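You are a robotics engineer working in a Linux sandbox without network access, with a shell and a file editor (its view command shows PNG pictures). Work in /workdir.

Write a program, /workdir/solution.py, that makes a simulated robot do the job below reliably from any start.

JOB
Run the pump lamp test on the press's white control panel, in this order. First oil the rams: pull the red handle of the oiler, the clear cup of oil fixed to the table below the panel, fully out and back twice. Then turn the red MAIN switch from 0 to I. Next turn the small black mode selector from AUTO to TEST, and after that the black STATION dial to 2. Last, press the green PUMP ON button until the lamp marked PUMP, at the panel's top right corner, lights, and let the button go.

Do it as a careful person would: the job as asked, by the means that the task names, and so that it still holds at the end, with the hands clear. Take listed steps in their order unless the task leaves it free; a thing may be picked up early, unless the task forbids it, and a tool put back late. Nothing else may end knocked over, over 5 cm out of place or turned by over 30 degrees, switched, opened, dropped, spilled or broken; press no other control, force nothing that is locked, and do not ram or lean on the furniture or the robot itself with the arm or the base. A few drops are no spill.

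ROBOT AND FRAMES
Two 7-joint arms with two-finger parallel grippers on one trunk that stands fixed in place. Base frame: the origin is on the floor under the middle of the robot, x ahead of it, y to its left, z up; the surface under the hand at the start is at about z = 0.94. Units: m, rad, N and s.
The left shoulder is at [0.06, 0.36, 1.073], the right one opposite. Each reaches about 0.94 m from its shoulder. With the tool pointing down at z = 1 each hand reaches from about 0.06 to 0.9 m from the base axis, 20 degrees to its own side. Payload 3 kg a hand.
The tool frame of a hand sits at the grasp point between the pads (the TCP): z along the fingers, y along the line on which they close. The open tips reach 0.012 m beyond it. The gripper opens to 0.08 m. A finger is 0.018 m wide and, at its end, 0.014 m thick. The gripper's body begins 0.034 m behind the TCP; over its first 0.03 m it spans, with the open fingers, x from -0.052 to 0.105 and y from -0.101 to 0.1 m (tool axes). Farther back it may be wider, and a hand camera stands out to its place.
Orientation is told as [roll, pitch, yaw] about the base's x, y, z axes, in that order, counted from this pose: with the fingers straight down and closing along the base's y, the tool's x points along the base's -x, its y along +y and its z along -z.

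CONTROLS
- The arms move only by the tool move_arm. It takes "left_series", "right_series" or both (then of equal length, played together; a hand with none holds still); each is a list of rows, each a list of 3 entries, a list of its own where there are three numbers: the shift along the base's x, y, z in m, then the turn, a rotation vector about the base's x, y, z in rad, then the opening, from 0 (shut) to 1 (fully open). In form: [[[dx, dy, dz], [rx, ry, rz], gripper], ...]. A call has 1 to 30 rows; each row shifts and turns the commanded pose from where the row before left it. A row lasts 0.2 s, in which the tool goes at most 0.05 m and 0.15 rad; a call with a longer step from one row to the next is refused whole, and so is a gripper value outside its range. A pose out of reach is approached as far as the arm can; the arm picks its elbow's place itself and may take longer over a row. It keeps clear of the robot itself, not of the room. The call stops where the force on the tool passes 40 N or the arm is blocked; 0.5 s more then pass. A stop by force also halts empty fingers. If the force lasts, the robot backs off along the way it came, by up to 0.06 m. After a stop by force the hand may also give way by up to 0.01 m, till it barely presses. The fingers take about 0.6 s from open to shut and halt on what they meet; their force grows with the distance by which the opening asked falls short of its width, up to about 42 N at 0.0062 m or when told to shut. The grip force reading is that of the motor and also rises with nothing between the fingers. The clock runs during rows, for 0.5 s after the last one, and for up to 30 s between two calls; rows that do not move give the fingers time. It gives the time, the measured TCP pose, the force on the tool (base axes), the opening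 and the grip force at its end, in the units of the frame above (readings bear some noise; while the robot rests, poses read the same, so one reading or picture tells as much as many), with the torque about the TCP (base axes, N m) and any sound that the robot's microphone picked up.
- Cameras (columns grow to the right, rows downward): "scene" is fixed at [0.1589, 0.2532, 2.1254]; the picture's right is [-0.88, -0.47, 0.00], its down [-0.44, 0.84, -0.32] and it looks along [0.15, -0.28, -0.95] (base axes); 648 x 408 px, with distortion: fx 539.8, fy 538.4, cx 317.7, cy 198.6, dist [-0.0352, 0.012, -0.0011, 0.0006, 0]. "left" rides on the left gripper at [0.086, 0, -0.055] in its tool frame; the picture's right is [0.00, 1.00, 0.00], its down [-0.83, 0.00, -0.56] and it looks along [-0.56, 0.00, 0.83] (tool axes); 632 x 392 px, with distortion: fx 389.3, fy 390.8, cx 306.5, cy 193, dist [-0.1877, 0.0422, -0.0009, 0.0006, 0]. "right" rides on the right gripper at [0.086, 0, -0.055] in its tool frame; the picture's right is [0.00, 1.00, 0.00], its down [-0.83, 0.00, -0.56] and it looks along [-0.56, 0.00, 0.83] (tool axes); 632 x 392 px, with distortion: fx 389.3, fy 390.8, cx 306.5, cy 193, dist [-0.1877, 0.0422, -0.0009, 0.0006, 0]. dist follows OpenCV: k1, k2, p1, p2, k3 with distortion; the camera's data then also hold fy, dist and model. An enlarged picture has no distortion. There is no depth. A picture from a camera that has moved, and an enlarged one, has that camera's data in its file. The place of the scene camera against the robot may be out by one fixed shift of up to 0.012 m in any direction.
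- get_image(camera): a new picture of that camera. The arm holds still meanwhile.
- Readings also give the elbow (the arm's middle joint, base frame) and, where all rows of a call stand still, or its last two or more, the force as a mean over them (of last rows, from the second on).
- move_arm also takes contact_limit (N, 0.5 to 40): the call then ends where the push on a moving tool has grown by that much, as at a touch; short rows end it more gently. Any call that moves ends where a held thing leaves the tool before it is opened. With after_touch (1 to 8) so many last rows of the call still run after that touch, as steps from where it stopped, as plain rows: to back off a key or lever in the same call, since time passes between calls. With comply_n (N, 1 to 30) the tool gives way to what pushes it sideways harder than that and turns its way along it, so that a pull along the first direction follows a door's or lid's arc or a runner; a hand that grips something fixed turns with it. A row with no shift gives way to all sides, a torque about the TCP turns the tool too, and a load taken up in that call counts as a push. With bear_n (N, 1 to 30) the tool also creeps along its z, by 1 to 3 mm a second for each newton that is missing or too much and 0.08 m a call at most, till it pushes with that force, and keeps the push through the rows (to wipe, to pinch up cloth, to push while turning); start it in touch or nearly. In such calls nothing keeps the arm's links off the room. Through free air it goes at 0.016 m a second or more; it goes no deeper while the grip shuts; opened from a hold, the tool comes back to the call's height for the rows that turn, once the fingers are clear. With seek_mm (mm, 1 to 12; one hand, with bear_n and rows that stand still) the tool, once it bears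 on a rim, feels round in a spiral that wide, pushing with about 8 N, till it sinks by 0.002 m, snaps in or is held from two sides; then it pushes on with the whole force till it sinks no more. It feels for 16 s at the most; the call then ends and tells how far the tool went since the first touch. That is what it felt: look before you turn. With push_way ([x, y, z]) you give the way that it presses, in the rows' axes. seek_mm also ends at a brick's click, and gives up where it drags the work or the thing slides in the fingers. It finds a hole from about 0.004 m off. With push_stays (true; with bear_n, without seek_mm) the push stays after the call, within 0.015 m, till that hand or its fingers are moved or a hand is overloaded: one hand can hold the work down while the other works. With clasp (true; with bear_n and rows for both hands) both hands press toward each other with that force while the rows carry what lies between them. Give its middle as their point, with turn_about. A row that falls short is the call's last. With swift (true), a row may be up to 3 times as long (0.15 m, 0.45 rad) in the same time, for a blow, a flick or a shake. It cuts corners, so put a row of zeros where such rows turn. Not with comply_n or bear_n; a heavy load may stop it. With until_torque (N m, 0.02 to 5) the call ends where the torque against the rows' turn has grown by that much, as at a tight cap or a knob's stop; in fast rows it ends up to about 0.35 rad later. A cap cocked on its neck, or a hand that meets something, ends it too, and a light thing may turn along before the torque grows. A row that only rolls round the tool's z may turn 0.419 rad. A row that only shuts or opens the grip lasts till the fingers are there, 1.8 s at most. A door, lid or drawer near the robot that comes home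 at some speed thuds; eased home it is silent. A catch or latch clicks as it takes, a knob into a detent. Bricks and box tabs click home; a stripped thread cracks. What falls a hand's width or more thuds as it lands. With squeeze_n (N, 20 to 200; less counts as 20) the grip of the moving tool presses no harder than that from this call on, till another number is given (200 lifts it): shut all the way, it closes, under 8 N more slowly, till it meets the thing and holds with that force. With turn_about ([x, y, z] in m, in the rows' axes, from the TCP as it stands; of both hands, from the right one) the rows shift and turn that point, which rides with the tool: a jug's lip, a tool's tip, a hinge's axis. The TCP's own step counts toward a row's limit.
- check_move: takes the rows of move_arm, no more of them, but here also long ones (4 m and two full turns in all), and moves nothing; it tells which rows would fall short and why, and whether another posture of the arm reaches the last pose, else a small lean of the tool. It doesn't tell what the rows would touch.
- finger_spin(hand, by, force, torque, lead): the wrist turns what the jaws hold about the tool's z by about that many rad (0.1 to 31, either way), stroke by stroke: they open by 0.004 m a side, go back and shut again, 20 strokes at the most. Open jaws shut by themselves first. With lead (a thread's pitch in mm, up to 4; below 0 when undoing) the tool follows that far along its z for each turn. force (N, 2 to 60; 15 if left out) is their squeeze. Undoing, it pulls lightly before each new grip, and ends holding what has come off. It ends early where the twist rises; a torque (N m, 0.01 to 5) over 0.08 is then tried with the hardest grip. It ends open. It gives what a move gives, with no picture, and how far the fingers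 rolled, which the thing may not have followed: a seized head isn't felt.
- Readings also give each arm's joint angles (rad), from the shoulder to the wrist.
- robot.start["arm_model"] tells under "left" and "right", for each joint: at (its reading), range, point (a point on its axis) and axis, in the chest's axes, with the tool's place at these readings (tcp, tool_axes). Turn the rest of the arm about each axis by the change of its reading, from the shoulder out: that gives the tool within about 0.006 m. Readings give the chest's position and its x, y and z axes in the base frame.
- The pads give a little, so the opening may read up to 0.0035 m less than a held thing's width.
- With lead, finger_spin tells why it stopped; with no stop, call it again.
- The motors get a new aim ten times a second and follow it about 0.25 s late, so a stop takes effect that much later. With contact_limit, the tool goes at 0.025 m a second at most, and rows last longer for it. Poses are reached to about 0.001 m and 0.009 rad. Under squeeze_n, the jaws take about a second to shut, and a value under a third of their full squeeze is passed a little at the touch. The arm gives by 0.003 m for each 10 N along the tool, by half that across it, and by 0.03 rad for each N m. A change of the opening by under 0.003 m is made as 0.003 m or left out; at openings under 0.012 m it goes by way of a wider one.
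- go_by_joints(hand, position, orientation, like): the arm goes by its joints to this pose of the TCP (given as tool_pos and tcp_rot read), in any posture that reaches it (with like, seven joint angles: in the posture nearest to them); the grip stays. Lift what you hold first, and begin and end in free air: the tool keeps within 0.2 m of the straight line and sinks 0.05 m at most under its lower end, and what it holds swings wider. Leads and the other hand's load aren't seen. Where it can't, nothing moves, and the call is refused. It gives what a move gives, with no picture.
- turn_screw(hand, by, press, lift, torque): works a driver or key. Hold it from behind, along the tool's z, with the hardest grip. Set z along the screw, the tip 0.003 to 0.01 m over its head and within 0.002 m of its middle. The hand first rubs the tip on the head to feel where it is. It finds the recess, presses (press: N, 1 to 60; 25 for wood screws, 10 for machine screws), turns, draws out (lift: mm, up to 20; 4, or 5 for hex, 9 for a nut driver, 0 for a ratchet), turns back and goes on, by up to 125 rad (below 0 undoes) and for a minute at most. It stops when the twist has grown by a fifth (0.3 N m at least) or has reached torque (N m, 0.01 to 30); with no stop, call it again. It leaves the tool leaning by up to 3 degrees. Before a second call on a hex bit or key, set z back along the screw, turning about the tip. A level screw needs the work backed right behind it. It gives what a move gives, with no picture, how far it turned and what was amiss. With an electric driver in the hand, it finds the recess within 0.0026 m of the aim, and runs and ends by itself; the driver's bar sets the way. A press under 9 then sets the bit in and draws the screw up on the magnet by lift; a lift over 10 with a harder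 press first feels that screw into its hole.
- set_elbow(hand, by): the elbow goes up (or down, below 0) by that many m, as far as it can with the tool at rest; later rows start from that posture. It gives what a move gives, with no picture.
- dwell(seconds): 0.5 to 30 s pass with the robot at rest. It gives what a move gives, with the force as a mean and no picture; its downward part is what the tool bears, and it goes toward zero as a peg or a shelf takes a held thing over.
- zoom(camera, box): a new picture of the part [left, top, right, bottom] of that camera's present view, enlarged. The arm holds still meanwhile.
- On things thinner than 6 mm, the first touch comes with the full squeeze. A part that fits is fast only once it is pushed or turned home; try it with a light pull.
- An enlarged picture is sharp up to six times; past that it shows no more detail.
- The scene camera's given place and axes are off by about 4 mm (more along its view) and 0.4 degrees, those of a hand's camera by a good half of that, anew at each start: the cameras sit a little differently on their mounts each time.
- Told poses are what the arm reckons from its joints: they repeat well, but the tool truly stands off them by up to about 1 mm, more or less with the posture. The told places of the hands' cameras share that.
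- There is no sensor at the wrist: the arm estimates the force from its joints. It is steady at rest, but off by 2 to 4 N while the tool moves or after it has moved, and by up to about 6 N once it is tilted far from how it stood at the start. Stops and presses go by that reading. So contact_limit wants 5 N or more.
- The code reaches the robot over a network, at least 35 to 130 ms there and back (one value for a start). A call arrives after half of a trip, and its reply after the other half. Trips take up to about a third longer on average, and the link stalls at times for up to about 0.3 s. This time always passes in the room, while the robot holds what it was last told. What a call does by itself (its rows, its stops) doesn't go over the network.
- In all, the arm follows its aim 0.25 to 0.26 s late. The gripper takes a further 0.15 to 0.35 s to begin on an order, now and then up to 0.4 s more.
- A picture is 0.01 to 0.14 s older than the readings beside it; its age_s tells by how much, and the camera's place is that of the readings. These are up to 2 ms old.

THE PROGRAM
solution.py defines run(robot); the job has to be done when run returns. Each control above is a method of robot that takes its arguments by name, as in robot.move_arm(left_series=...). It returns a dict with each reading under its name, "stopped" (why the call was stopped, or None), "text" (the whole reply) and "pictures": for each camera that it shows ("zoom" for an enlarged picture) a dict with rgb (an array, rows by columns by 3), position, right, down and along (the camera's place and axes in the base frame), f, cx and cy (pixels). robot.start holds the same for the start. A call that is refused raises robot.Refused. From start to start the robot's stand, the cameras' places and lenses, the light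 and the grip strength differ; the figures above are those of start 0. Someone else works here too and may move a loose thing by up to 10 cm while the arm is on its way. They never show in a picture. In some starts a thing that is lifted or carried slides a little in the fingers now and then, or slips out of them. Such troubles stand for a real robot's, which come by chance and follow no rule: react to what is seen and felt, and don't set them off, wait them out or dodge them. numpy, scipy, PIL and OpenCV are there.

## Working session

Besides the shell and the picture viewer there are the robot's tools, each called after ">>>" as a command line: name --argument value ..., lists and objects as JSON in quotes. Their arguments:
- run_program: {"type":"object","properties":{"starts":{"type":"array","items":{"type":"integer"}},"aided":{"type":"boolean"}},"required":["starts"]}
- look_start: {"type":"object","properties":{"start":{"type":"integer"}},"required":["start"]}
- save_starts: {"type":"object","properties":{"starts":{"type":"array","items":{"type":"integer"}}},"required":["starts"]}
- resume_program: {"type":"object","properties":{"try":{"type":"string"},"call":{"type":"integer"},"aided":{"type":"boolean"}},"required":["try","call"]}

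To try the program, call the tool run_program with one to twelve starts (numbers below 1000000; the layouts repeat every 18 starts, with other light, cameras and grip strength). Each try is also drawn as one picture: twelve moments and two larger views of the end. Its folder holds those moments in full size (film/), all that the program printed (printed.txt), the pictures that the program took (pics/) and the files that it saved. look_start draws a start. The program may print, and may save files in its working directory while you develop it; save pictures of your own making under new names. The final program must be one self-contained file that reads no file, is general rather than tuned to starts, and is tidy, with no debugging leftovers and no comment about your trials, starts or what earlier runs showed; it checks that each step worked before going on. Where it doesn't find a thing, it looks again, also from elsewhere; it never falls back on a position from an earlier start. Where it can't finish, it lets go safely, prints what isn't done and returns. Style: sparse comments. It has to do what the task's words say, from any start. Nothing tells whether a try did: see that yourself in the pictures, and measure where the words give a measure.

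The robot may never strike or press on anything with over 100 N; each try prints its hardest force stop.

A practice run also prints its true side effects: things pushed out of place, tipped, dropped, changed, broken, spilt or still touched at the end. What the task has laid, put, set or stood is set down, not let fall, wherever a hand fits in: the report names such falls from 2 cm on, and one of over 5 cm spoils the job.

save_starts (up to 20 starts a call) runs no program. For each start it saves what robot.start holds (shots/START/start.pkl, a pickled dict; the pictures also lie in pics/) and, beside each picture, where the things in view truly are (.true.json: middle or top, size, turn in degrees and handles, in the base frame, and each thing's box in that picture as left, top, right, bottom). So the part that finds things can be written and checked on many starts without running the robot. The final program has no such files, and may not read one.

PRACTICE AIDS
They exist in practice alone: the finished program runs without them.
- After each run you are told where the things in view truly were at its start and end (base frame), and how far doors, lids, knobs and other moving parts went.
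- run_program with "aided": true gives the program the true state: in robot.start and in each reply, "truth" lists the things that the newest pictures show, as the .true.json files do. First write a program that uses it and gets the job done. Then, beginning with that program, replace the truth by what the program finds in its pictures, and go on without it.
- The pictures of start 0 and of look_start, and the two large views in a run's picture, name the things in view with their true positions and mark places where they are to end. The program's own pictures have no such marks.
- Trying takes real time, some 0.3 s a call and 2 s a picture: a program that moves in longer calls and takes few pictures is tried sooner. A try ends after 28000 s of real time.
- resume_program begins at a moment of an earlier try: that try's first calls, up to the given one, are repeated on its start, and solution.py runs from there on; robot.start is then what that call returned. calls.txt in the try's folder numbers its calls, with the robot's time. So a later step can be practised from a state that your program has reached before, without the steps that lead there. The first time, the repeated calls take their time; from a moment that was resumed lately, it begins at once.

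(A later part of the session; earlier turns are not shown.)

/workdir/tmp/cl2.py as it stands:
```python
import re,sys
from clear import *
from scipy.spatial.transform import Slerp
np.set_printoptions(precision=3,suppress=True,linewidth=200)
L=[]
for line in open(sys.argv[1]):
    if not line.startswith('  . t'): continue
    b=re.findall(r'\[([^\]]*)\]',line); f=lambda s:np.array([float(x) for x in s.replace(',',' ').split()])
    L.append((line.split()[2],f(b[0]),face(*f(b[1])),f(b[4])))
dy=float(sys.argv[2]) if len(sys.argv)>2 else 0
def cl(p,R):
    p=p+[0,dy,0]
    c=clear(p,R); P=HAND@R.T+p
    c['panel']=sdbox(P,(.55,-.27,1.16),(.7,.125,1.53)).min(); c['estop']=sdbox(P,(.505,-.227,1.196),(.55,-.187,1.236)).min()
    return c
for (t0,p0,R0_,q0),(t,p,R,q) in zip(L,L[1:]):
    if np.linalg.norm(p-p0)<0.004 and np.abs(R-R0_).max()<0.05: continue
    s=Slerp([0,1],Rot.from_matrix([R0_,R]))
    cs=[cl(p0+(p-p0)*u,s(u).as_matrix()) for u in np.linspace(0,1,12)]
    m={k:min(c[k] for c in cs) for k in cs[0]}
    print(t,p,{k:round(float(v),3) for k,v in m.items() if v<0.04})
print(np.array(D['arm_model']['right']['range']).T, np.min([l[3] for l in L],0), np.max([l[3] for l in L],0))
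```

>>> run_program --starts '[22,23,24,25,26,27]'

```text
start 22: the program ran to its end; ended at 192 s after 134 calls; force stops 0; side effects: none; picture: runs/011_start22/film.png
truly, at the start (base frame, m): oiler handle middle [0.325, 0.03, 0.985], slid to -0.0 (shut 0.0, open 0.035); main switch middle [0.537, -0.166, 1.216], turned to -90.0 degrees (shut -90.0, open 0.0); mode selector middle [0.535, 0.017, 1.265], turned to -40.0 degrees (shut -40.0, open 40.0); station selector middle [0.537, -0.074, 1.216], turned to 60.0 degrees (shut -60.0, open 60.0); pump on button middle [0.544, 0.017, 1.345], slid to -0.0 (shut 0.0, open 0.005); ram up button middle [0.544, -0.166, 1.345], slid to -0.0 (shut 0.0, open 0.005); ram down button middle [0.544, -0.257, 1.345], slid to -0.0 (shut 0.0, open 0.005); pump off button middle [0.544, -0.074, 1.345], slid to -0.0 (shut 0.0, open 0.005); emergency stop button middle [0.527, -0.257, 1.216], slid to 0.0 (shut 0.0, open 0.008); cycle button middle [0.544, 0.017, 1.216], slid to -0.0 (shut 0.0, open 0.005); oiler lid middle [0.4, 0.03, 1.144], turned 0.0 degrees
truly, at the end (base frame, m): oiler handle middle [0.325, 0.03, 0.985], slid to -0.0 (shut 0.0, open 0.035); main switch middle [0.537, -0.166, 1.216], turned to -0.4 degrees (shut -90.0, open 0.0); mode selector middle [0.535, 0.017, 1.265], turned to 40.0 degrees (shut -40.0, open 40.0); station selector middle [0.537, -0.074, 1.216], turned to -20.6 degrees (shut -60.0, open 60.0); pump on button middle [0.544, 0.017, 1.345], slid to -0.0 (shut 0.0, open 0.005); ram up button middle [0.544, -0.166, 1.345], slid to -0.0 (shut 0.0, open 0.005); pump off button middle [0.544, -0.074, 1.345], slid to -0.0 (shut 0.0, open 0.005); ram down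 button middle [0.544, -0.257, 1.345], slid to -0.0 (shut 0.0, open 0.005); emergency stop button middle [0.527, -0.257, 1.216], slid to 0.0 (shut 0.0, open 0.008); oiler lid middle [0.4, 0.03, 1.144], turned 0.0 degrees
truly, parts that move: oiler handle slides from 0 (shut) to 35 (open) mm: -0 at the start, -0 to 35 on the way, -0 at the end; main switch turns from -90 (shut) to 0 (open) degrees: -90 at the start, -90 to -0.4 on the way, -0.4 at the end; mode selector turns from -40 (shut) to 40 (open) degrees: -40 at the start, -40 to 40 on the way, 40 at the end; station selector turns from -60 (shut) to 60 (open) degrees: 60 at the start, -20.6 to 60 on the way, -20.6 at the end; pump on button slides from 0 (shut) to 5 (open) mm: -0 at the start, -0 to 4 on the way, -0 at the end; ram up button slides from 0 (shut) to 5 (open) mm: -0 at the start, -0 to -0 on the way, -0 at the end; ram down button slides from 0 (shut) to 5 (open) mm: -0 at the start, -0 to -0 on the way, -0 at the end; pump off button slides from 0 (shut) to 5 (open) mm: -0 at the start, -0 to -0 on the way, -0 at the end
Done: the rams are oiled, the knobs are set and the PUMP lamp is lit.

start 23: the program ran to its end; ended at 191 s after 135 calls; force stops 0; side effects: none; picture: runs/011_start23/film.png
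truly, at the start (base frame, m): oiler handle middle [0.325, 0.08, 0.985], slid to -0.0 (shut 0.0, open 0.035); main switch middle [0.537, -0.116, 1.216], turned to -90.0 degrees (shut -90.0, open 0.0); mode selector middle [0.535, 0.067, 1.265], turned to -40.0 degrees (shut -40.0, open 40.0); station selector middle [0.537, -0.024, 1.216], turned to 60.0 degrees (shut -60.0, open 60.0); pump on button middle [0.544, 0.067, 1.345], slid to -0.0 (shut 0.0, open 0.005); ram up button middle [0.544, -0.116, 1.345], slid to -0.0 (shut 0.0, open 0.005); pump off button middle [0.544, -0.024, 1.345], slid to -0.0 (shut 0.0, open 0.005); ram down button middle [0.544, -0.207, 1.345], slid to -0.0 (shut 0.0, open 0.005); cycle button middle [0.544, 0.067, 1.216], slid to -0.0 (shut 0.0, open 0.005); oiler lid middle [0.4, 0.08, 1.144], turned 0.0 degrees; emergency stop button middle [0.527, -0.207, 1.216], slid to 0.0 (shut 0.0, open 0.008); oil pad tin middle [0.6, -0.03, 0.948], turned 0.0 degrees
truly, at the end (base frame, m): oiler handle middle [0.325, 0.08, 0.985], slid to -0.0 (shut 0.0, open 0.035); main switch middle [0.537, -0.116, 1.216], turned to -0.4 degrees (shut -90.0, open 0.0); mode selector middle [0.535, 0.067, 1.265], turned to 40.0 degrees (shut -40.0, open 40.0); station selector middle [0.537, -0.024, 1.216], turned to -20.3 degrees (shut -60.0, open 60.0); pump on button middle [0.544, 0.067, 1.345], slid to -0.0 (shut 0.0, open 0.005); ram up button middle [0.544, -0.116, 1.345], slid to -0.0 (shut 0.0, open 0.005); pump off button middle [0.544, -0.024, 1.345], slid to -0.0 (shut 0.0, open 0.005); ram down button middle [0.544, -0.207, 1.345], slid to -0.0 (shut 0.0, open 0.005); emergency stop button middle [0.527, -0.207, 1.216], slid to 0.0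 (shut 0.0, open 0.008); oiler lid middle [0.4, 0.08, 1.144], turned 0.0 degrees; oil pad tin middle [0.6, -0.03, 0.948], turned 0.0 degrees
truly, parts that move: oiler handle slides from 0 (shut) to 35 (open) mm: -0 at the start, -0 to 35 on the way, -0 at the end; main switch turns from -90 (shut) to 0 (open) degrees: -90 at the start, -90 to -0.4 on the way, -0.4 at the end; mode selector turns from -40 (shut) to 40 (open) degrees: -40 at the start, -40 to 40 on the way, 40 at the end; station selector turns from -60 (shut) to 60 (open) degrees: 60 at the start, -20.3 to 60 on the way, -20.3 at the end; pump on button slides from 0 (shut) to 5 (open) mm: -0 at the start, -0 to 3.9 on the way, -0 at the end; ram up button slides from 0 (shut) to 5 (open) mm: -0 at the start, -0 to -0 on the way, -0 at the end; pump off button slides from 0 (shut) to 5 (open) mm: -0 at the start, -0 to -0 on the way, -0 at the end; ram down button slides from 0 (shut) to 5 (open) mm: -0 at the start, -0 to -0 on the way, -0 at the end
Done: the rams are oiled, the knobs are set and the PUMP lamp is lit.

start 24: the program ran to its end; ended at 192 s after 135 calls; force stops 0; side effects: none; picture: runs/011_start24/film.png
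truly, at the start (base frame, m): oiler handle middle [0.325, 0.08, 0.985], slid to -0.0 (shut 0.0, open 0.035); main switch middle [0.537, -0.116, 1.216], turned to -90.0 degrees (shut -90.0, open 0.0); mode selector middle [0.535, 0.067, 1.265], turned to -40.0 degrees (shut -40.0, open 40.0); station selector middle [0.537, -0.024, 1.216], turned to 60.0 degrees (shut -60.0, open 60.0); pump on button middle [0.544, 0.067, 1.345], slid to -0.0 (shut 0.0, open 0.005); ram up button middle [0.544, -0.116, 1.345], slid to -0.0 (shut 0.0, open 0.005); ram down button middle [0.544, -0.207, 1.345], slid to -0.0 (shut 0.0, open 0.005); pump off button middle [0.544, -0.024, 1.345], slid to -0.0 (shut 0.0, open 0.005); cycle button middle [0.544, 0.067, 1.216], slid to -0.0 (shut 0.0, open 0.005); oiler lid middle [0.4, 0.08, 1.144], turned 0.0 degrees; emergency stop button middle [0.527, -0.207, 1.216], slid to 0.0 (shut 0.0, open 0.008); oil pad tin middle [0.6, -0.03, 0.948], turned 0.0 degrees
truly, at the end (base frame, m): oiler handle middle [0.325, 0.08, 0.985], slid to -0.0 (shut 0.0, open 0.035); main switch middle [0.537, -0.116, 1.216], turned to 0.0 degrees (shut -90.0, open 0.0); mode selector middle [0.535, 0.067, 1.265], turned to 40.0 degrees (shut -40.0, open 40.0); station selector middle [0.537, -0.024, 1.216], turned to -20.4 degrees (shut -60.0, open 60.0); pump on button middle [0.544, 0.067, 1.345], slid to -0.0 (shut 0.0, open 0.005); ram up button middle [0.544, -0.116, 1.345], slid to -0.0 (shut 0.0, open 0.005); pump off button middle [0.544, -0.024, 1.345], slid to -0.0 (shut 0.0, open 0.005); ram down button middle [0.544, -0.207, 1.345], slid to -0.0 (shut 0.0, open 0.005); emergency stop button middle [0.527, -0.207, 1.216], slid to 0.0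 (shut 0.0, open 0.008); cycle button middle [0.544, 0.067, 1.216], slid to -0.0 (shut 0.0, open 0.005); oiler lid middle [0.4, 0.08, 1.144], turned 0.0 degrees; oil pad tin middle [0.6, -0.03, 0.948], turned 0.0 degrees
truly, parts that move: oiler handle slides from 0 (shut) to 35 (open) mm: -0 at the start, -0 to 35 on the way, -0 at the end; main switch turns from -90 (shut) to 0 (open) degrees: -90 at the start, -90 to 0 on the way, 0 at the end; mode selector turns from -40 (shut) to 40 (open) degrees: -40 at the start, -40 to 40 on the way, 40 at the end; station selector turns from -60 (shut) to 60 (open) degrees: 60 at the start, -20.4 to 60 on the way, -20.4 at the end; pump on button slides from 0 (shut) to 5 (open) mm: -0 at the start, -0 to 4.1 on the way, -0 at the end; ram up button slides from 0 (shut) to 5 (open) mm: -0 at the start, -0 to -0 on the way, -0 at the end; ram down button slides from 0 (shut) to 5 (open) mm: -0 at the start, -0 to -0 on the way, -0 at the end; pump off button slides from 0 (shut) to 5 (open) mm: -0 at the start, -0 to -0 on the way, -0 at the end
Done: the rams are oiled, the knobs are set and the PUMP lamp is lit.

start 25: the program ran to its end; ended at 247 s after 162 calls; force stops 0; side effects: none; picture: runs/011_start25/film.png
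truly, at the start (base frame, m): oiler handle middle [0.325, 0.03, 0.985], slid to -0.0 (shut 0.0, open 0.035); main switch middle [0.537, -0.166, 1.216], turned to -90.0 degrees (shut -90.0, open 0.0); mode selector middle [0.535, 0.017, 1.265], turned to -40.0 degrees (shut -40.0, open 40.0); station selector middle [0.537, -0.074, 1.216], turned to 60.0 degrees (shut -60.0, open 60.0); pump on button middle [0.544, 0.017, 1.345], slid to -0.0 (shut 0.0, open 0.005); ram up button middle [0.544, -0.166, 1.345], slid to -0.0 (shut 0.0, open 0.005); ram down button middle [0.544, -0.257, 1.345], slid to -0.0 (shut 0.0, open 0.005); pump off button middle [0.544, -0.074, 1.345], slid to -0.0 (shut 0.0, open 0.005); emergency stop button middle [0.527, -0.257, 1.216], slid to 0.0 (shut 0.0, open 0.008); cycle button middle [0.544, 0.017, 1.216], slid to -0.0 (shut 0.0, open 0.005); oiler lid middle [0.4, 0.03, 1.144], turned 0.0 degrees
truly, at the end (base frame, m): oiler handle middle [0.325, 0.03, 0.985], slid to -0.0 (shut 0.0, open 0.035); main switch middle [0.537, -0.166, 1.216], turned to -0.8 degrees (shut -90.0, open 0.0); mode selector middle [0.535, 0.017, 1.265], turned to 39.8 degrees (shut -40.0, open 40.0); station selector middle [0.537, -0.074, 1.216], turned to -20.5 degrees (shut -60.0, open 60.0); pump on button middle [0.544, 0.017, 1.345], slid to -0.0 (shut 0.0, open 0.005); ram up button middle [0.544, -0.166, 1.345], slid to -0.0 (shut 0.0, open 0.005); pump off button middle [0.544, -0.074, 1.345], slid to -0.0 (shut 0.0, open 0.005); ram down button middle [0.544, -0.257, 1.345], slid to -0.0 (shut 0.0, open 0.005); emergency stop button middle [0.527, -0.257, 1.216], slid to 0.0 (shut 0.0, open 0.008); oiler lid middle [0.4, 0.03, 1.144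], turned 0.0 degrees
truly, parts that move: oiler handle slides from 0 (shut) to 35 (open) mm: -0 at the start, -0 to 35 on the way, -0 at the end; main switch turns from -90 (shut) to 0 (open) degrees: -90 at the start, -90 to -0.8 on the way, -0.8 at the end; mode selector turns from -40 (shut) to 40 (open) degrees: -40 at the start, -40 to 39.8 on the way, 39.8 at the end; station selector turns from -60 (shut) to 60 (open) degrees: 60 at the start, -20.5 to 60 on the way, -20.5 at the end; pump on button slides from 0 (shut) to 5 (open) mm: -0 at the start, -0 to 4.1 on the way, -0 at the end; ram up button slides from 0 (shut) to 5 (open) mm: -0 at the start, -0 to -0 on the way, -0 at the end; ram down button slides from 0 (shut) to 5 (open) mm: -0 at the start, -0 to -0 on the way, -0 at the end; pump off button slides from 0 (shut) to 5 (open) mm: -0 at the start, -0 to -0 on the way, -0 at the end
Done: the rams are oiled, the knobs are set and the PUMP lamp is lit.

start 26: the program ran to its end; ended at 195 s after 133 calls; force stops 0; side effects: none; picture: runs/011_start26/film.png
truly, at the start (base frame, m): oiler handle middle [0.325, 0.08, 0.985], slid to -0.0 (shut 0.0, open 0.035); main switch middle [0.537, -0.116, 1.216], turned to -90.0 degrees (shut -90.0, open 0.0); mode selector middle [0.535, 0.067, 1.265], turned to -40.0 degrees (shut -40.0, open 40.0); station selector middle [0.537, -0.024, 1.216], turned to 60.0 degrees (shut -60.0, open 60.0); pump on button middle [0.544, 0.067, 1.345], slid to -0.0 (shut 0.0, open 0.005); ram up button middle [0.544, -0.116, 1.345], slid to -0.0 (shut 0.0, open 0.005); pump off button middle [0.544, -0.024, 1.345], slid to -0.0 (shut 0.0, open 0.005); ram down button middle [0.544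, -0.207, 1.345], slid to -0.0 (shut 0.0, open 0.005); cycle button middle [0.544, 0.067, 1.216], slid to -0.0 (shut 0.0, open 0.005); oiler lid middle [0.4, 0.08, 1.144], turned 0.0 degrees; emergency stop button middle [0.527, -0.207, 1.216], slid to 0.0 (shut 0.0, open 0.008); oil pad tin middle [0.6, -0.03, 0.948], turned 0.0 degrees
truly, at the end (base frame, m): oiler handle middle [0.325, 0.08, 0.985], slid to -0.0 (shut 0.0, open 0.035); main switch middle [0.537, -0.116, 1.216], turned to 0.0 degrees (shut -90.0, open 0.0); mode selector middle [0.535, 0.067, 1.265], turned to 40.0 degrees (shut -40.0, open 40.0); station selector middle [0.537, -0.024, 1.216], turned to -20.5 degrees (shut -60.0, open 60.0); pump on button middle [0.544, 0.067, 1.345], slid to -0.0 (shut 0.0, open 0.005); ram up button middle [0.544, -0.116, 1.345], slid to -0.0 (shut 0.0, open 0.005); pump off button middle [0.544, -0.024, 1.345], slid to -0.0 (shut 0.0, open 0.005); ram down button middle [0.544, -0.207, 1.345], slid to -0.0 (shut 0.0, open 0.005); emergency stop button middle [0.527, -0.207, 1.216], slid to 0.0 (shut 0.0, open 0.008); oiler lid middle [0.4, 0.08, 1.144], turned 0.0 degrees; oil pad tin middle [0.6, -0.03, 0.948], turned 0.0 degrees
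truly, parts that move: oiler handle slides from 0 (shut) to 35 (open) mm: -0 at the start, -0 to 35 on the way, -0 at the end; main switch turns from -90 (shut) to 0 (open) degrees: -90 at the start, -90 to 0 on the way, 0 at the end; mode selector turns from -40 (shut) to 40 (open) degrees: -40 at the start, -40 to 40 on the way, 40 at the end; station selector turns from -60 (shut) to 60 (open) degrees: 60 at the start, -20.5 to 60 on the way, -20.5 at the end; pump on button slides from 0 (shut) to 5 (open) mm: -0 at the start, -0 to 3.9 on the way, -0 at the end; ram up button slides from 0 (shut) to 5 (open) mm: -0 at the start, -0 to -0 on the way, -0 at the end; pump off button slides from 0 (shut) to 5 (open) mm: -0 at the start, -0 to -0 on the way, -0 at the end; ram down button slides from 0 (shut) to 5 (open) mm: -0 at the start, -0 to -0 on the way, -0 at the end
Done: the rams are oiled, the knobs are set and the PUMP lamp is lit.

start 27: the program ran to its end; ended at 191 s after 135 calls; force stops 0; side effects: none; picture: runs/011_start27/film.png
truly, at the start (base frame, m): oiler handle middle [0.325, 0.08, 0.985], slid to -0.0 (shut 0.0, open 0.035); main switch middle [0.537, -0.116, 1.216], turned to -90.0 degrees (shut -90.0, open 0.0); mode selector middle [0.535, 0.067, 1.265], turned to -40.0 degrees (shut -40.0, open 40.0); station selector middle [0.537, -0.024, 1.216], turned to 60.0 degrees (shut -60.0, open 60.0); pump on button middle [0.544, 0.067, 1.345], slid to -0.0 (shut 0.0, open 0.005); ram up button middle [0.544, -0.116, 1.345], slid to -0.0 (shut 0.0, open 0.005); ram down button middle [0.544, -0.207, 1.345], slid to -0.0 (shut 0.0, open 0.005); pump off button middle [0.544, -0.024, 1.345], slid to -0.0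 (shut 0.0, open 0.005); cycle button middle [0.544, 0.067, 1.216], slid to -0.0 (shut 0.0, open 0.005); oiler lid middle [0.4, 0.08, 1.144], turned 0.0 degrees; emergency stop button middle [0.527, -0.207, 1.216], slid to 0.0 (shut 0.0, open 0.008); oil pad tin middle [0.6, -0.03, 0.948], turned 0.0 degrees
truly, at the end (base frame, m): oiler handle middle [0.325, 0.08, 0.985], slid to -0.0 (shut 0.0, open 0.035); main switch middle [0.537, -0.116, 1.216], turned to 0.0 degrees (shut -90.0, open 0.0); mode selector middle [0.535, 0.067, 1.265], turned to 40.0 degrees (shut -40.0, open 40.0); station selector middle [0.537, -0.024, 1.216], turned to -20.6 degrees (shut -60.0, open 60.0); pump on button middle [0.544, 0.067, 1.345], slid to -0.0 (shut 0.0, open 0.005); ram up button middle [0.544, -0.116, 1.345], slid to -0.0 (shut 0.0, open 0.005); pump off button middle [0.544, -0.024, 1.345], slid to -0.0 (shut 0.0, open 0.005); ram down button middle [0.544, -0.207, 1.345], slid to -0.0 (shut 0.0, open 0.005); emergency stop button middle [0.527, -0.207, 1.216], slid to 0.0 (shut 0.0, open 0.008); cycle button middle [0.544, 0.067, 1.216], slid to -0.0 (shut 0.0, open 0.005); oiler lid middle [0.4, 0.08, 1.144], turned 0.0 degrees; oil pad tin middle [0.6, -0.03, 0.948], turned 0.0 degrees
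truly, parts that move: oiler handle slides from 0 (shut) to 35 (open) mm: -0 at the start, -0 to 35 on the way, -0 at the end; main switch turns from -90 (shut) to 0 (open) degrees: -90 at the start, -90 to -0 on the way, 0 at the end; mode selector turns from -40 (shut) to 40 (open) degrees: -40 at the start, -40 to 40 on the way, 40 at the end; station selector turns from -60 (shut) to 60 (open) degrees: 60 at the start, -20.6 to 60 on the way, -20.6 at the end; pump on button slides from 0 (shut) to 5 (open) mm: -0 at the start, -0 to 4 on the way, -0 at the end; ram up button slides from 0 (shut) to 5 (open) mm: -0 at the start, -0 to -0 on the way, -0 at the end; ram down button slides from 0 (shut) to 5 (open) mm: -0 at the start, -0 to -0 on the way, -0 at the end; pump off button slides from 0 (shut) to 5 (open) mm: -0 at the start, -0 to -0 on the way, -0 at the end
Done: the rams are oiled, the knobs are set and the PUMP lamp is lit.
```

```bash
cd /workdir; python3 tmp/sm.py runs/011_*; python3 tmp/cl2.py runs/011_start24/log.txt | grep -v '{}' | tail -n 24
```

```text
== runs/011_start22 Done: the rams are oiled, the knobs are set and the PUMP lamp is lit.
  panel -0.0353 0.5488 [0.0867 1.2826] 0.0211 0.5478 277 [([0.1672, 1.2171]), ([0.1672, 1.2171])]
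  calibration 0.0239 0.5498 [ 0.0009  0.002  -0.001   0.0002 -0.0021  0.0005] 1297
  handle [0.3162 0.0314 0.9832 0.2123 0.0639 0.0173] 336 2
  handle [0.3155 0.031  0.9848 0.2494 0.0642 0.0175] 683 2
  pull 0.0351 25.0124 0.0176 | 0.0351 32.4280 0.0176 g39.0
  pull 0.0355 27.3198 0.0176 | 0.0356 34.6319 0.0176 g39.0
  knob [  0.1653   1.2168 -90.0945   0.0213   0.0302   0.0212   0.0054] 905 4
  knob [ -0.0173   1.266  -39.9663   0.0134   0.0305   0.0132   0.0056] 761 4
  knob [ 0.0739  1.2167 58.9859  0.0193  0.0299  0.0191  0.0056] 968 4
  lamp [0.2647 1.4867] 0.391972 1.3456401
  labels [0.79 0.86 0.77 0.93 0.93] pointer [-1.1, 38.0, -20.6] views 17 Fmax 36 at 78.0
  line min [7.20e-01 1.39e+02 8.34e+00 1.00e-02 4.60e-01] max [8.700e-01 3.150e+02 6.162e+01 1.600e-01 7.800e-01]
== runs/011_start23 Done: the rams are oiled, the knobs are set and the PUMP lamp is lit.
  panel -0.2336 0.5456 [0.0356 1.2485] 0.0702 0.5456 212 [([0.1146, 1.2195]), ([0.1151, 1.22  ])]
  calibration -0.1338 0.5493 [-0.0004  0.0017  0.0037  0.0007 -0.     -0.0014] 1419
  handle [ 0.3145  0.0805  0.9821 -0.0357  0.0641  0.0174] 338 2
  handle [ 0.3142  0.0801  0.9849 -0.1892  0.0639  0.0173] 691 2
  pull 0.0352 22.7830 0.0173 | 0.0352 30.0784 0.0173 g39.3
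  pull 0.0351 24.5837 0.0173 | 0.0351 30.3813 0.0173 g38.8
  knob [  0.1142   1.2151 -90.281    0.0211   0.0304   0.0211   0.0057] 967 4
  knob [ -0.0678   1.2644 -40.6579   0.0134   0.0303   0.0132   0.0057] 758 4
  knob [ 0.0235  1.2149 59.4125  0.0192  0.0302  0.0192  0.0056] 1032 4
  lamp [0.2131 1.4844] 0.38844973 1.2481043
  labels [0.88 0.96 0.78 0.95] pointer [-0.8, 39.1, -20.3] views 17 Fmax 31 at 77.7
  line min [7.50e-01 4.50e+01 9.15e+00 3.00e-02 5.10e-01] max [9.100e-01 2.740e+02 6.332e+01 2.400e-01 9.400e-01]
== runs/011_start24 Done: the rams are oiled, the knobs are set and the PUMP lamp is lit.
  panel -0.7248 0.5518 [0.0191 1.2522] 0.0303 0.5515 217 [([0.1156, 1.2187]), ([0.1156, 1.2187])]
  calibration -0.0640 0.5497 [-0.0002 -0.0004 -0.0011 -0.0003 -0.0003  0.0014] 1267
  handle [ 0.3152  0.081   0.9838 -0.0567  0.0637  0.0173] 334 2
  handle [ 0.3148  0.0805  0.9847 -0.1986  0.0638  0.0174] 668 2
  pull 0.0350 23.5832 0.0176 | 0.0350 29.7763 0.0176 g32.2
  pull 0.0351 21.7659 0.0176 | 0.0351 28.3593 0.0176 g32.0
  knob [  0.115    1.2158 -89.983    0.0211   0.0306   0.0209   0.0056] 916 4
  knob [ -0.0672   1.2651 -40.107    0.0134   0.0302   0.0132   0.0056] 808 4
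  knob [ 0.0242  1.2155 59.4707  0.0192  0.0301  0.0192  0.0055] 982 4
  lamp [0.2141 1.4851] 0.36946982 1.3089489
  labels [0.85 0.96 0.79 0.96 0.95] pointer [0.0, 38.9, -20.5] views 17 Fmax 32 at 98.0
  line min [7.50e-01 1.31e+02 8.39e+00 2.00e-02 5.00e-01] max [9.400e-01 2.640e+02 5.466e+01 2.600e-01 8.100e-01]
== runs/011_start25 Done: the rams are oiled, the knobs are set and the PUMP lamp is lit.
  panel 0.7642 0.5471 [0.1046 1.2454] 0.1957 0.5487 222 [([0.1701, 1.2189]), ([0.1701, 1.2189])]
  calibration 0.0762 0.5497 [ 0.0027  0.0008 -0.0005 -0.0025  0.0037 -0.0044] 1337
  handle [0.3153 0.0305 0.9826 0.1437 0.0636 0.0175] 335 2
  handle [0.3152 0.0298 0.9843 0.034  0.0641 0.0174] 686 2
  pull 0.0372 30.2010 0.0176 | 0.0381 34.1012 0.0176 g19.8
  pull -0.0004 29.0050 0.0178 | 0.0010 35.5050 0.0178 g19.4
  handle [0.3148 0.03   0.9848 0.0586 0.0639 0.0174] 673 2
  pull 0.0370 31.7027 0.0176 | 0.0380 35.1015 0.0176 g19.9
  knob [  0.1662   1.2153 -90.3001   0.0212   0.0305   0.0211   0.0056] 989 4
  knob [ -0.0161   1.2645 -39.9338   0.0134   0.0302   0.0133   0.0056] 780 4
  knob [ 0.0751  1.2149 59.0111  0.0192  0.0301  0.0193  0.0056] 979 4
  lamp [0.265 1.485] 0.4059416 1.3759013
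  labels [0.86 0.97 0.76 0.96] pointer [-0.6, 39.6, -19.9] views 19 Fmax 32 at 98.0
  line min [ 0.63 75.    7.61  0.    0.5 ] max [9.300e-01 3.400e+02 5.498e+01 2.800e-01 8.200e-01]
== runs/011_start26 Done: the rams are oiled, the knobs are set and the PUMP lamp is lit.
  panel -0.5698 0.5507 [0.0285 1.2464] -0.2106 0.5498 208 [([0.1135, 1.2184]), ([0.1135, 1.2184])]
  calibration -0.0644 0.5499 [-0.001   0.0001  0.001  -0.0016 -0.0024  0.0038] 1196
  handle [ 0.3155  0.0806  0.9851 -0.0667  0.0636  0.0171] 339 2
  handle [ 0.3151  0.0801  0.9843 -0.0458  0.0644  0.0175] 685 2
  pull 0.0349 22.7966 0.0175 | 0.0349 30.1934 0.0175 g29.9
  pull 0.0343 18.9970 0.0175 | 0.0352 25.3945 0.0175 g30.4
  knob [  0.1149   1.2156 -89.7709   0.0212   0.0305   0.0212   0.0057] 913 4
  knob [ -0.0674   1.2651 -40.073    0.0134   0.0306   0.0133   0.0057] 741 4
  knob [ 0.0238  1.2155 59.5676  0.0193  0.0305  0.0191  0.0056] 999 4
  lamp [0.2144 1.4855] 0.36522898 1.3366554
  labels [0.84 0.94 0.77 0.94 0.94] pointer [-0.8, 39.4, -20.3] views 17 Fmax 31 at 85.6
  line min [  0.71 137.     9.31   0.     0.5 ] max [9.100e-01 2.730e+02 6.316e+01 1.800e-01 7.900e-01]
== runs/011_start27 Done: the rams are oiled, the knobs are set and the PUMP lamp is lit.
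  panel -0.0821 0.5473 [0.028  1.2456] 0.2305 0.5475 194 [([0.1185, 1.2221]), ([0.1185, 1.2221])]
  calibration -0.0397 0.5490 [ 0.0009 -0.0019  0.0021  0.0014 -0.0003 -0.0017] 1267
  handle [ 0.3145  0.0798  0.9821 -0.0359  0.0636  0.0172] 334 2
  handle [0.3146 0.0794 0.9843 0.0059 0.0638 0.0173] 688 2
  pull 0.0352 20.7006 0.0175 | 0.0352 26.8006 0.0175 g37.9
  pull 0.0351 19.0003 0.0175 | 0.0352 26.5006 0.0175 g38.1
  knob [  0.1153   1.2149 -89.7833   0.0211   0.03     0.0211   0.0057] 897 4
  knob [ -0.067    1.2639 -40.4989   0.0134   0.0302   0.0131   0.0057] 775 4
  knob [ 0.0244  1.215  59.2963  0.0192  0.0301  0.0192  0.0056] 990 4
  lamp [0.2138 1.4838] 0.36683574 1.3274887
  labels [0.78 0.89 0.79 0.92 0.93] pointer [-0.2, 39.0, -20.5] views 17 Fmax 32 at 99.8
  line min [  0.75 137.     8.16   0.     0.48] max [9.40e-01 2.80e+02 5.24e+01 2.30e-01 8.10e-01]
81.6 [0.306 0.061 0.985] {'table': 0.015, 'plate': 0.029, 'cup': 0.016, 'lid': 0.035}
82.6 [0.314 0.061 0.985] {'table': 0.009, 'plate': 0.029, 'cup': 0.008, 'lid': 0.03}
85.0 [0.309 0.061 0.985] {'table': 0.009, 'plate': 0.029, 'cup': 0.007, 'lid': 0.03}
100.2 [0.306 0.061 0.985] {'table': 0.015, 'plate': 0.029, 'cup': 0.016, 'lid': 0.035}
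101.5 [0.314 0.061 0.986] {'table': 0.009, 'plate': 0.029, 'cup': 0.008, 'lid': 0.03}
105.9 [0.283 0.061 1.009] {'table': 0.009, 'plate': 0.029, 'cup': 0.007, 'lid': 0.03}
106.9 [0.251 0.061 1.054] {'cup': 0.039, 'lid': 0.036}
117.3 [ 0.521 -0.115  1.216] {'estop': 0.027}
126.3 [ 0.521 -0.116  1.216] {'estop': 0.018}
128.7 [ 0.503 -0.115  1.215] {'estop': 0.018}
129.7 [ 0.471 -0.115  1.226] {'estop': 0.036}
133.9 [0.47  0.066 1.265] {'lid': 0.033}
136.6 [0.5   0.067 1.265] {'lid': 0.033}
138.2 [0.522 0.067 1.264] {'lid': 0.033}
146.3 [0.522 0.068 1.265] {'lid': 0.036}
155.4 [ 0.471 -0.025  1.216] {'lid': 0.034}
158.4 [ 0.499 -0.025  1.216] {'lid': 0.033}
160.0 [ 0.521 -0.025  1.215] {'lid': 0.034}
168.3 [ 0.521 -0.025  1.216] {'cup': 0.032, 'lid': 0.01}
170.7 [ 0.504 -0.025  1.215] {'cup': 0.031, 'lid': 0.009}
172.1 [ 0.471 -0.025  1.226] {'cup': 0.031, 'lid': 0.003}
175.7 [ 0.39  -0.086  1.449] {'lid': 0.037}
[[-2.862 -1.728 -2.862  0.105 -2.862 -0.576 -3.648]
 [ 2.862  1.728  2.862  3.037  2.862  3.124  2.077]] [ 0.49 -0.93 -0.28  1.42 -2.19  0.78 -2.66] [ 1.3  -0.07  0.4   2.7   0.07  2.1   0.7 ]
```

```bash
cd /workdir; sed -n '/^view 8/,/^view 11/p' runs/011_start25/log.txt | grep -v '^pull\|^back' | sed 's/ q \[[^]]*\]//' | cut -c1-330; for s in 22 23 24 25 26 27; do echo $s; grep '  \. t' runs/011_start$s/log.txt | awk '{for(i=1;i<=NF;i++) if($i=="w"){w=$(i+1);g=$(i+3)}; t=$3; if (w!=pw && (w-pw>0.0004||pw-w>0.0004) || g-pg>3 || pg-g>3 || (pg>10&&n<1)) {printf "%.1fs:%s/%.0f ", t-pt,w,g; n=(pg>10)?1:0}; pw=w;pg=g;pt=t}'; echo; done
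```

```text
view 8
handle [0.3152 0.0298 0.9843 0.034  0.0641 0.0174] 686 2
  . t 62.9 [0.2836 0.011  1.0084] [-89.9  37.8   0.2] F [-3.1, 2.3, -2.4] T [0.14, -0.49, 0.17] w 0.0355 g 0.1000  
  . t 65.1 [0.3149 0.0094 0.9852] [-89.9  37.9   0.3] F [-3.7, 2.8, -1.3] T [-0.15, -0.49, 0.14] w 0.0355 g 0.0000  
  . t 66.5 [0.3148 0.0094 0.9852] [-89.9  37.9   0.3] F [-3.8, 2.7, -1.3] T [-0.15, -0.49, 0.15] w 0.0237 g 0.1000  
  . t 67.8 [0.3148 0.0094 0.9853] [-89.9  37.9   0.3] F [-3.8, 2.8, -1.3] T [-0.15, -0.49, 0.14] w 0.0195 g 0.0000  
  . t 73.6 [0.3148 0.0094 0.9853] [-89.9  37.9   0.3] F [-3.8, 2.8, -1.2] T [-0.18, -0.47, 0.14] w 0.0179 g 4.7000  
  . t 75.4 [0.3148 0.0094 0.9853] [-89.9  37.9   0.3] F [-3.7, 2.8, -1.3] T [-0.05, -0.58, 0.16] w 0.0178 g 19.9000  
  . t 76.6 [0.3091 0.0095 0.9852] [-89.9  37.9   0.2] F [8.0, 1.9, -2.6] T [0.02, -0.36, 0.21] w 0.0178 g 19.3000  
  . t 77.6 [0.3067 0.0095 0.9852] [-89.9  37.9   0.2] F [9.6, 3.5, -2.8] T [0.0, -0.42, 0.06] w 0.0178 g 19.3000  
  . t 78.8 [0.3043 0.0095 0.9853] [-89.9  37.8   0.1] F [10.1, 4.2, -2.6] T [0.07, -0.55, 0.1] w 0.0178 g 20.1000  
  . t 79.8 [0.3018 0.0094 0.9853] [-89.9  37.8   0.1] F [12.1, 3.6, -3.1] T [-0.16, -0.49, 0.12] w 0.0178 g 19.9000  
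  . t 80.8 [0.2995 0.0095 0.9854] [-89.9  37.8   0.1] F [12.7, 4.7, -2.3] T [-0.1, -0.37, 0.12] w 0.0178 g 19.6000  
  . t 81.8 [0.2968 0.0094 0.9852] [-89.9  37.9   0.1] F [13.3, 4.6, -2.1] T [-0.02, -0.4, 0.22] w 0.0178 g 19.7000  
  . t 82.8 [0.2941 0.0094 0.9852] [-89.9  37.9   0.1] F [14.1, 4.1, -2.6] T [-0.03, -0.55, 0.21] w 0.0178 g 19.1000  
  . t 83.8 [0.2915 0.0096 0.9853] [-90.   37.9  -0. ] F [15.4, 5.4, -1.9] T [-0.09, -0.5, 0.16] w 0.0178 g 20.0000  
  . t 84.8 [0.2886 0.0095 0.9852] [-90.   37.9  -0.1] F [18.0, 7.2, -1.8] T [-0.09, -0.29, 0.12] w 0.0178 g 19.7000  
  . t 85.8 [0.2867 0.0096 0.9852] [-90.   37.8  -0.1] F [18.1, 7.2, -2.0] T [-0.06, -0.47, 0.18] w 0.0178 g 19.3000  
  . t 86.8 [0.2843 0.0094 0.9853] [-90.   37.8  -0.1] F [18.6, 6.7, -3.7] T [-0.08, -0.5, 0.1] w 0.0178 g 19.5000  
  . t 87.8 [0.2814 0.0094 0.9851] [-90.   37.8  -0.1] F [20.9, 6.9, -2.3] T [-0.12, -0.29, 0.12] w 0.0178 g 19.7000  
  . t 88.8 [0.2794 0.0095 0.9855] [-90.   37.8  -0.2] F [22.7, 6.7, -2.6] T [-0.08, -0.42, 0.21] w 0.0178 g 19.8000  ['heard: thud']
  . t 89.8 [0.2776 0.0089 0.9866] [-90.   37.7  -0.3] F [26.5, 4.5, 0.0] T [-0.15, -0.49, 0.11] w 0.0176 g 19.2000  
  . t 90.8 [0.2767 0.0089 0.9873] [-89.9  37.6  -0.2] F [30.4, 4.8, 2.8] T [-0.19, -0.61, 0.18] w 0.0176 g 19.8000  
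  . t 93.0 [0.306  0.009  0.9876] [-89.9  38.   -0.2] F [2.5, 0.0, 3.5] T [-0.23, -0.75, 0.16] w 0.0174 g 19.6000  
  . t 94.0 [0.3119 0.0088 0.9871] [-90.   38.1  -0.3] F [-6.0, -1.2, 1.6] T [-0.12, -0.77, 0.14] w 0.0174 g 19.3000  
  . t 95.0 [0.3119 0.0088 0.9871] [-90.   38.3  -0.1] F [-16.9, -4.8, 2.9] T [-0.18, -0.66, 0.09] w 0.0174 g 18.8000  
  . t 96.0 [0.3127 0.0095 0.9869] [-90.   38.5   0.1] F [-24.3, -4.6, 1.7] T [-0.17, -0.68, 0.15] w 0.0176 g 19.2000  
  . t 97.0 [0.3137 0.0101 0.986 ] [-89.9  38.6   0.3] F [-29.8, -3.7, -0.2] T [-0.05, -0.62, 0.1] w 0.0178 g 19.8000  
  . t 98.0 [0.3147 0.0101 0.9853] [-89.9  38.7   0.4] F [-31.4, -3.3, -4.2] T [0.12, -0.56, 0.13] w 0.0179 g 20.2000  
  . t 99.2 [0.3151 0.0102 0.985 ] [-90.   38.6   0.1] F [-9.1, 2.9, -5.1] T [-0.01, -0.51, 0.22] w 0.0178 g 20.0000  
  . t 100.2 [0.3151 0.0102 0.985 ] [-89.9  38.5   0.1] F [-2.4, 5.2, -6.0] T [0.06, -0.58, 0.29] w 0.0178 g 19.3000  
  . t 101.2 [0.3137 0.0102 0.9851] [-90.   38.4  -0.1] F [4.1, 5.2, -5.8] T [-0.01, -0.46, 0.21] w 0.0178 g 19.4000  
  . t 102.2 [0.3148 0.0101 0.9849] [-90.   38.3  -0.1] F [1.8, 7.7, -4.8] T [-0.19, -0.45, 0.15] w 0.0178 g 20.2000  
  . t 104.0 [0.315  0.0101 0.9848] [-90.   38.3  -0.1] F [-3.1, 3.5, -1.4] T [-0.18, -0.52, 0.08] w 0.0357 g 0.1000  
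  . t 105.2 [0.2814 0.0103 1.0109] [-90.   38.3  -0.1] F [-2.4, 1.4, -4.1] T [-0.02, -0.78, 0.18] w 0.0357 g 0.1000  
  . t 106.2 [0.2527 0.0099 1.0529] [-89.7  37.9   0.3] F [-2.1, 1.6, -2.3] T [0.13, -0.54, 0.06] w 0.0357 g 0.1000  
  . t 109.8 [0.2547 0.0298 1.0949] [ 0.  38.3 -0.1] F [-3.8, 1.6, -2.9] T [0.02, -0.58, 0.12] w 0.0357 g 0.0000  
  . t 110.9 [0.2549 0.0294 1.0949] [-0.  38.2  0. ] F [-2.1, 2.7, -1.8] T [-0.07, -0.42, 0.05] w 0.0357 g 0.0000  
view 9
  . t 114.6 [0.2521 0.01   1.0534] [-90.   37.9   0.2] F [-2.0, 2.8, -2.9] T [-0.13, -0.66, 0.07] w 0.0357 g 0.2000  
  . t 115.6 [0.2523 0.0103 1.0532] [-89.9  37.9   0.3] F [-2.7, 1.5, -1.5] T [-0.02, -0.43, 0.19] w 0.0357 g 0.0000  
view 10
handle [0.3148 0.03   0.9848 0.0586 0.0639 0.0174] 673 2
  . t 117.0 [0.2828 0.0105 1.0097] [-90.1  37.9  -0.2] F [-3.1, 1.8, -1.4] T [-0.14, -0.34, 0.26] w 0.0357 g 0.1000  
  . t 119.2 [0.3145 0.0109 0.9854] [-90.1  37.9  -0.2] F [-4.3, 3.1, -0.8] T [-0.16, -0.5, 0.03] w 0.0357 g 0.1000  
  . t 120.8 [0.3145 0.0109 0.9853] [-90.1  37.9  -0.2] F [-4.3, 3.1, -0.9] T [-0.16, -0.51, 0.04] w 0.0237 g 0.1000  
  . t 122.2 [0.3145 0.0109 0.9854] [-90.1  37.9  -0.2] F [-4.3, 3.2, -0.9] T [-0.17, -0.51, 0.04] w 0.0197 g 0.1000  
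  . t 128.0 [0.3145 0.0109 0.9853] [-90.1  37.9  -0.2] F [-4.4, 3.0, -0.8] T [-0.15, -0.53, 0.03] w 0.0179 g 4.3000  
  . t 129.2 [0.3145 0.0109 0.9853] [-90.1  37.9  -0.2] F [-4.4, 3.0, -0.5] T [-0.26, -0.39, 0.06] w 0.0178 g 20.1000  
  . t 130.6 [0.3088 0.0108 0.9852] [-90.1  37.9  -0.2] F [7.0, 4.6, -2.5] T [-0.13, -0.51, 0.07] w 0.0178 g 19.8000  
  . t 131.6 [0.3064 0.0108 0.9852] [-90.1  37.9  -0.3] F [7.8, 3.9, -3.0] T [0.05, -0.49, 0.27] w 0.0178 g 19.9000  
  . t 132.6 [0.3039 0.0109 0.9853] [-90.1  37.9  -0.3] F [9.8, 4.5, -2.9] T [0.04, -0.37, 0.17] w 0.0178 g 19.2000  
  . t 133.6 [0.3014 0.0108 0.9854] [-90.1  37.9  -0.3] F [11.3, 6.0, -3.1] T [0.1, -0.44, 0.1] w 0.0178 g 19.6000  
  . t 134.6 [0.2991 0.0108 0.9853] [-90.1  37.9  -0.3] F [12.7, 5.3, -4.5] T [-0.07, -0.49, 0.23] w 0.0178 g 19.6000  
  . t 135.6 [0.2961 0.0109 0.9852] [-90.1  37.9  -0.3] F [14.9, 5.4, -2.9] T [0.13, -0.3, 0.21] w 0.0178 g 19.6000  
  . t 136.6 [0.294  0.0109 0.9853] [-90.1  37.9  -0.4] F [16.0, 7.4, -2.7] T [-0.2, -0.38, 0.04] w 0.0178 g 20.0000  
  . t 137.6 [0.2912 0.0107 0.9854] [-90.1  37.9  -0.4] F [14.4, 7.3, -1.2] T [-0.06, -0.37, 0.24] w 0.0178 g 19.7000  
  . t 138.6 [0.2888 0.0108 0.9853] [-90.1  37.9  -0.4] F [16.6, 7.6, -2.7] T [-0.14, -0.26, 0.22] w 0.0178 g 20.0000  
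  . t 139.6 [0.2863 0.0109 0.9854] [-90.1  37.8  -0.4] F [17.3, 7.3, -4.1] T [0.05, -0.58, 0.28] w 0.0178 g 19.6000  
  . t 140.6 [0.2839 0.0108 0.9855] [-90.1  37.8  -0.4] F [20.1, 7.9, -3.0] T [0.02, -0.45, 0.19] w 0.0178 g 19.3000  
  . t 141.6 [0.281  0.0109 0.9855] [-90.1  37.9  -0.4] F [20.9, 8.0, -2.2] T [0.06, -0.43, 0.28] w 0.0178 g 19.9000  
  . t 142.7 [0.2788 0.0106 0.9858] [-90.1  37.8  -0.5] F [23.0, 5.6, -1.0] T [0.01, -0.39, 0.25] w 0.0178 g 19.8000  
  . t 143.7 [0.2775 0.0101 0.9867] [-90.1  37.7  -0.6] F [27.3, 5.7, 2.4] T [-0.01, -0.32, 0.34] w 0.0176 g 19.2000  
  . t 144.7 [0.2765 0.0098 0.9877] [-90.1  37.9  -0.6] F [30.7, 4.5, 4.0] T [-0.05, -0.53, 0.18] w 0.0176 g 19.9000  
  . t 146.9 [0.3057 0.0098 0.9878] [-90.1  38.   -0.3] F [4.2, 1.0, 3.1] T [-0.27, -0.63, -0.05] w 0.0176 g 19.3000  
  . t 147.9 [0.3114 0.01   0.9876] [-90.1  38.1  -0.3] F [-7.5, -3.0, 3.8] T [-0.06, -0.59, 0.14] w 0.0176 g 19.5000  
  . t 148.9 [0.3115 0.01   0.9876] [-90.1  38.3  -0.1] F [-17.8, -6.0, 4.0] T [-0.03, -0.59, 0.09] w 0.0176 g 19.6000  
  . t 149.9 [0.3126 0.0103 0.9872] [-90.1  38.5   0.2] F [-23.7, -5.0, 2.4] T [-0.07, -0.54, 0.01] w 0.0176 g 19.9000  
  . t 150.9 [0.3139 0.0109 0.9857] [-90.   38.6   0.4] F [-29.0, -2.9, 0.4] T [-0.04, -0.5, -0.02] w 0.0178 g 20.1000  
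  . t 151.9 [0.314  0.0109 0.9857] [-90.   38.7   0.5] F [-31.7, -1.9, -1.7] T [-0.02, -0.48, -0.04] w 0.0178 g 19.5000  
  . t 154.6 [0.3139 0.0109 0.9856] [-90.   38.7   0.4] F [-4.4, 2.7, -1.7] T [-0.09, -0.58, 0.06] w 0.0357 g 0.1000  
  . t 155.8 [0.2941 0.011  1.0098] [-89.9  38.2   0.2] F [-1.9, 1.2, -4.0] T [0.0, -0.6, 0.31] w 0.0357 g 0.0000  
  . t 157.0 [0.2516 0.0093 1.0544] [-90.3  37.9   0.1] F [-2.1, 1.3, -3.3] T [0.06, -0.61, 0.14] w 0.0357 g 0.1000  
  . t 159.2 [ 0.2798 -0.1089  1.2389] [-45.   29.9  10. ] F [-3.6, 3.2, -5.0] T [0.04, -0.73, -0.06] w 0.0357 g 0.0000  
  . t 161.6 [ 0.4389 -0.166   1.2552] [-90.7   0.2   0.2] F [-3.5, 4.6, -3.1] T [0.11, -0.37, -0.1] w 0.0357 g 0.0000  
  . t 162.6 [ 0.4711 -0.1653  1.216 ] [-90.2  -0.1   0.2] F [-4.1, 4.7, -3.1] T [0.21, -0.37, -0.05] w 0.0357 g 0.0000  
  . t 163.6 [ 0.4713 -0.1653  1.2155] [-90.2  -0.    0.1] F [-3.8, 5.0, -3.6] T [0.17, -0.51, -0.14] w 0.0357 g 0.1000  
view 11
22
1.4s:0.0356/0 1.4s:0.0236/0 1.2s:0.0196/0 1.7s:0.0176/19 1.4s:0.0174/40 1.8s:0.0364/0 1.5s:0.0184/0 1.3s:0.0144/0 1.8s:0.0120/19 1.4s:0.0120/39 1.3s:0.0360/0 1.2s:0.0180/0 1.0s:0.0140/0 1.8s:0.0120/19 1.4s:0.0120/39 1.4s:0.0360/0 1.6s:0.0180/0 1.5s:0.0140/0 1.9s:0.0120/20 1.4s:0.0120/39 1.4s:0.0360/0 2.0s:0.0000/30 2.0s:0.0000/30 
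23
1.8s:0.0360/0 1.2s:0.0230/0 1.5s:0.0191/1 1.5s:0.0176/18 1.4s:0.0173/39 1.8s:0.0364/0 1.5s:0.0184/0 1.4s:0.0144/1 1.7s:0.0119/19 1.2s:0.0119/39 1.5s:0.0360/0 1.3s:0.0180/0 1.5s:0.0140/0 1.8s:0.0119/19 1.3s:0.0119/39 1.6s:0.0360/0 1.3s:0.0180/0 1.0s:0.0140/1 2.1s:0.0119/19 1.6s:0.0119/39 1.4s:0.0360/0 1.8s:0.0000/30 1.9s:0.0000/31 
24
1.4s:0.0356/0 1.2s:0.0235/0 1.4s:0.0196/0 1.2s:0.0176/20 1.0s:0.0174/32 2.2s:0.0356/0 1.4s:0.0176/0 1.5s:0.0137/0 1.5s:0.0120/20 1.0s:0.0120/20 1.4s:0.0361/0 1.4s:0.0179/0 1.0s:0.0140/0 1.5s:0.0120/19 1.0s:0.0120/32 1.4s:0.0361/0 1.4s:0.0179/0 1.5s:0.0143/1 1.2s:0.0120/20 1.0s:0.0120/19 1.4s:0.0361/0 1.7s:0.0000/25 2.0s:0.0000/24 
25
1.8s:0.0355/0 1.4s:0.0237/0 1.3s:0.0195/0 5.8s:0.0179/5 1.8s:0.0178/20 1.2s:0.0178/19 1.8s:0.0357/0 1.6s:0.0237/0 1.4s:0.0197/0 5.8s:0.0179/4 1.2s:0.0178/20 1.4s:0.0178/20 2.7s:0.0357/0 1.4s:0.0178/0 1.6s:0.0138/0 0.9s:0.0122/5 1.4s:0.0120/20 3.7s:0.0120/20 1.3s:0.0360/0 1.4s:0.0179/0 1.0s:0.0141/0 1.0s:0.0120/5 1.3s:0.0120/20 3.2s:0.0120/20 1.4s:0.0360/0 1.4s:0.0179/0 1.5s:0.0142/0 5.8s:0.0120/4 1.5s:0.0120/20 3.2s:0.0120/20 1.3s:0.0360/0 1.9s:0.0000/16 2.0s:0.0000/16 
26
1.6s:0.0359/0 1.2s:0.0239/0 1.2s:0.0199/0 1.6s:0.0177/18 1.0s:0.0175/30 1.4s:0.0355/0 1.3s:0.0175/0 1.0s:0.0137/1 1.0s:0.0120/19 1.0s:0.0120/18 1.5s:0.0360/0 1.4s:0.0179/0 1.1s:0.0140/0 1.0s:0.0120/19 1.0s:0.0120/18 1.5s:0.0360/0 1.7s:0.0179/0 1.0s:0.0140/0 1.5s:0.0120/19 1.0s:0.0120/19 1.4s:0.0360/0 1.8s:0.0000/23 2.0s:0.0000/23 
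27
1.4s:0.0364/0 1.4s:0.0232/0 0.9s:0.0193/0 1.0s:0.0176/19 1.3s:0.0175/38 1.4s:0.0364/0 1.4s:0.0184/0 1.1s:0.0144/0 2.1s:0.0121/18 1.1s:0.0121/38 1.3s:0.0360/0 1.4s:0.0180/0 1.0s:0.0140/0 1.9s:0.0121/18 1.1s:0.0121/38 1.3s:0.0360/0 1.4s:0.0180/0 0.9s:0.0140/0 1.6s:0.0121/19 1.4s:0.0121/38 1.4s:0.0360/0 1.6s:0.0000/30 2.0s:0.0000/29 
```

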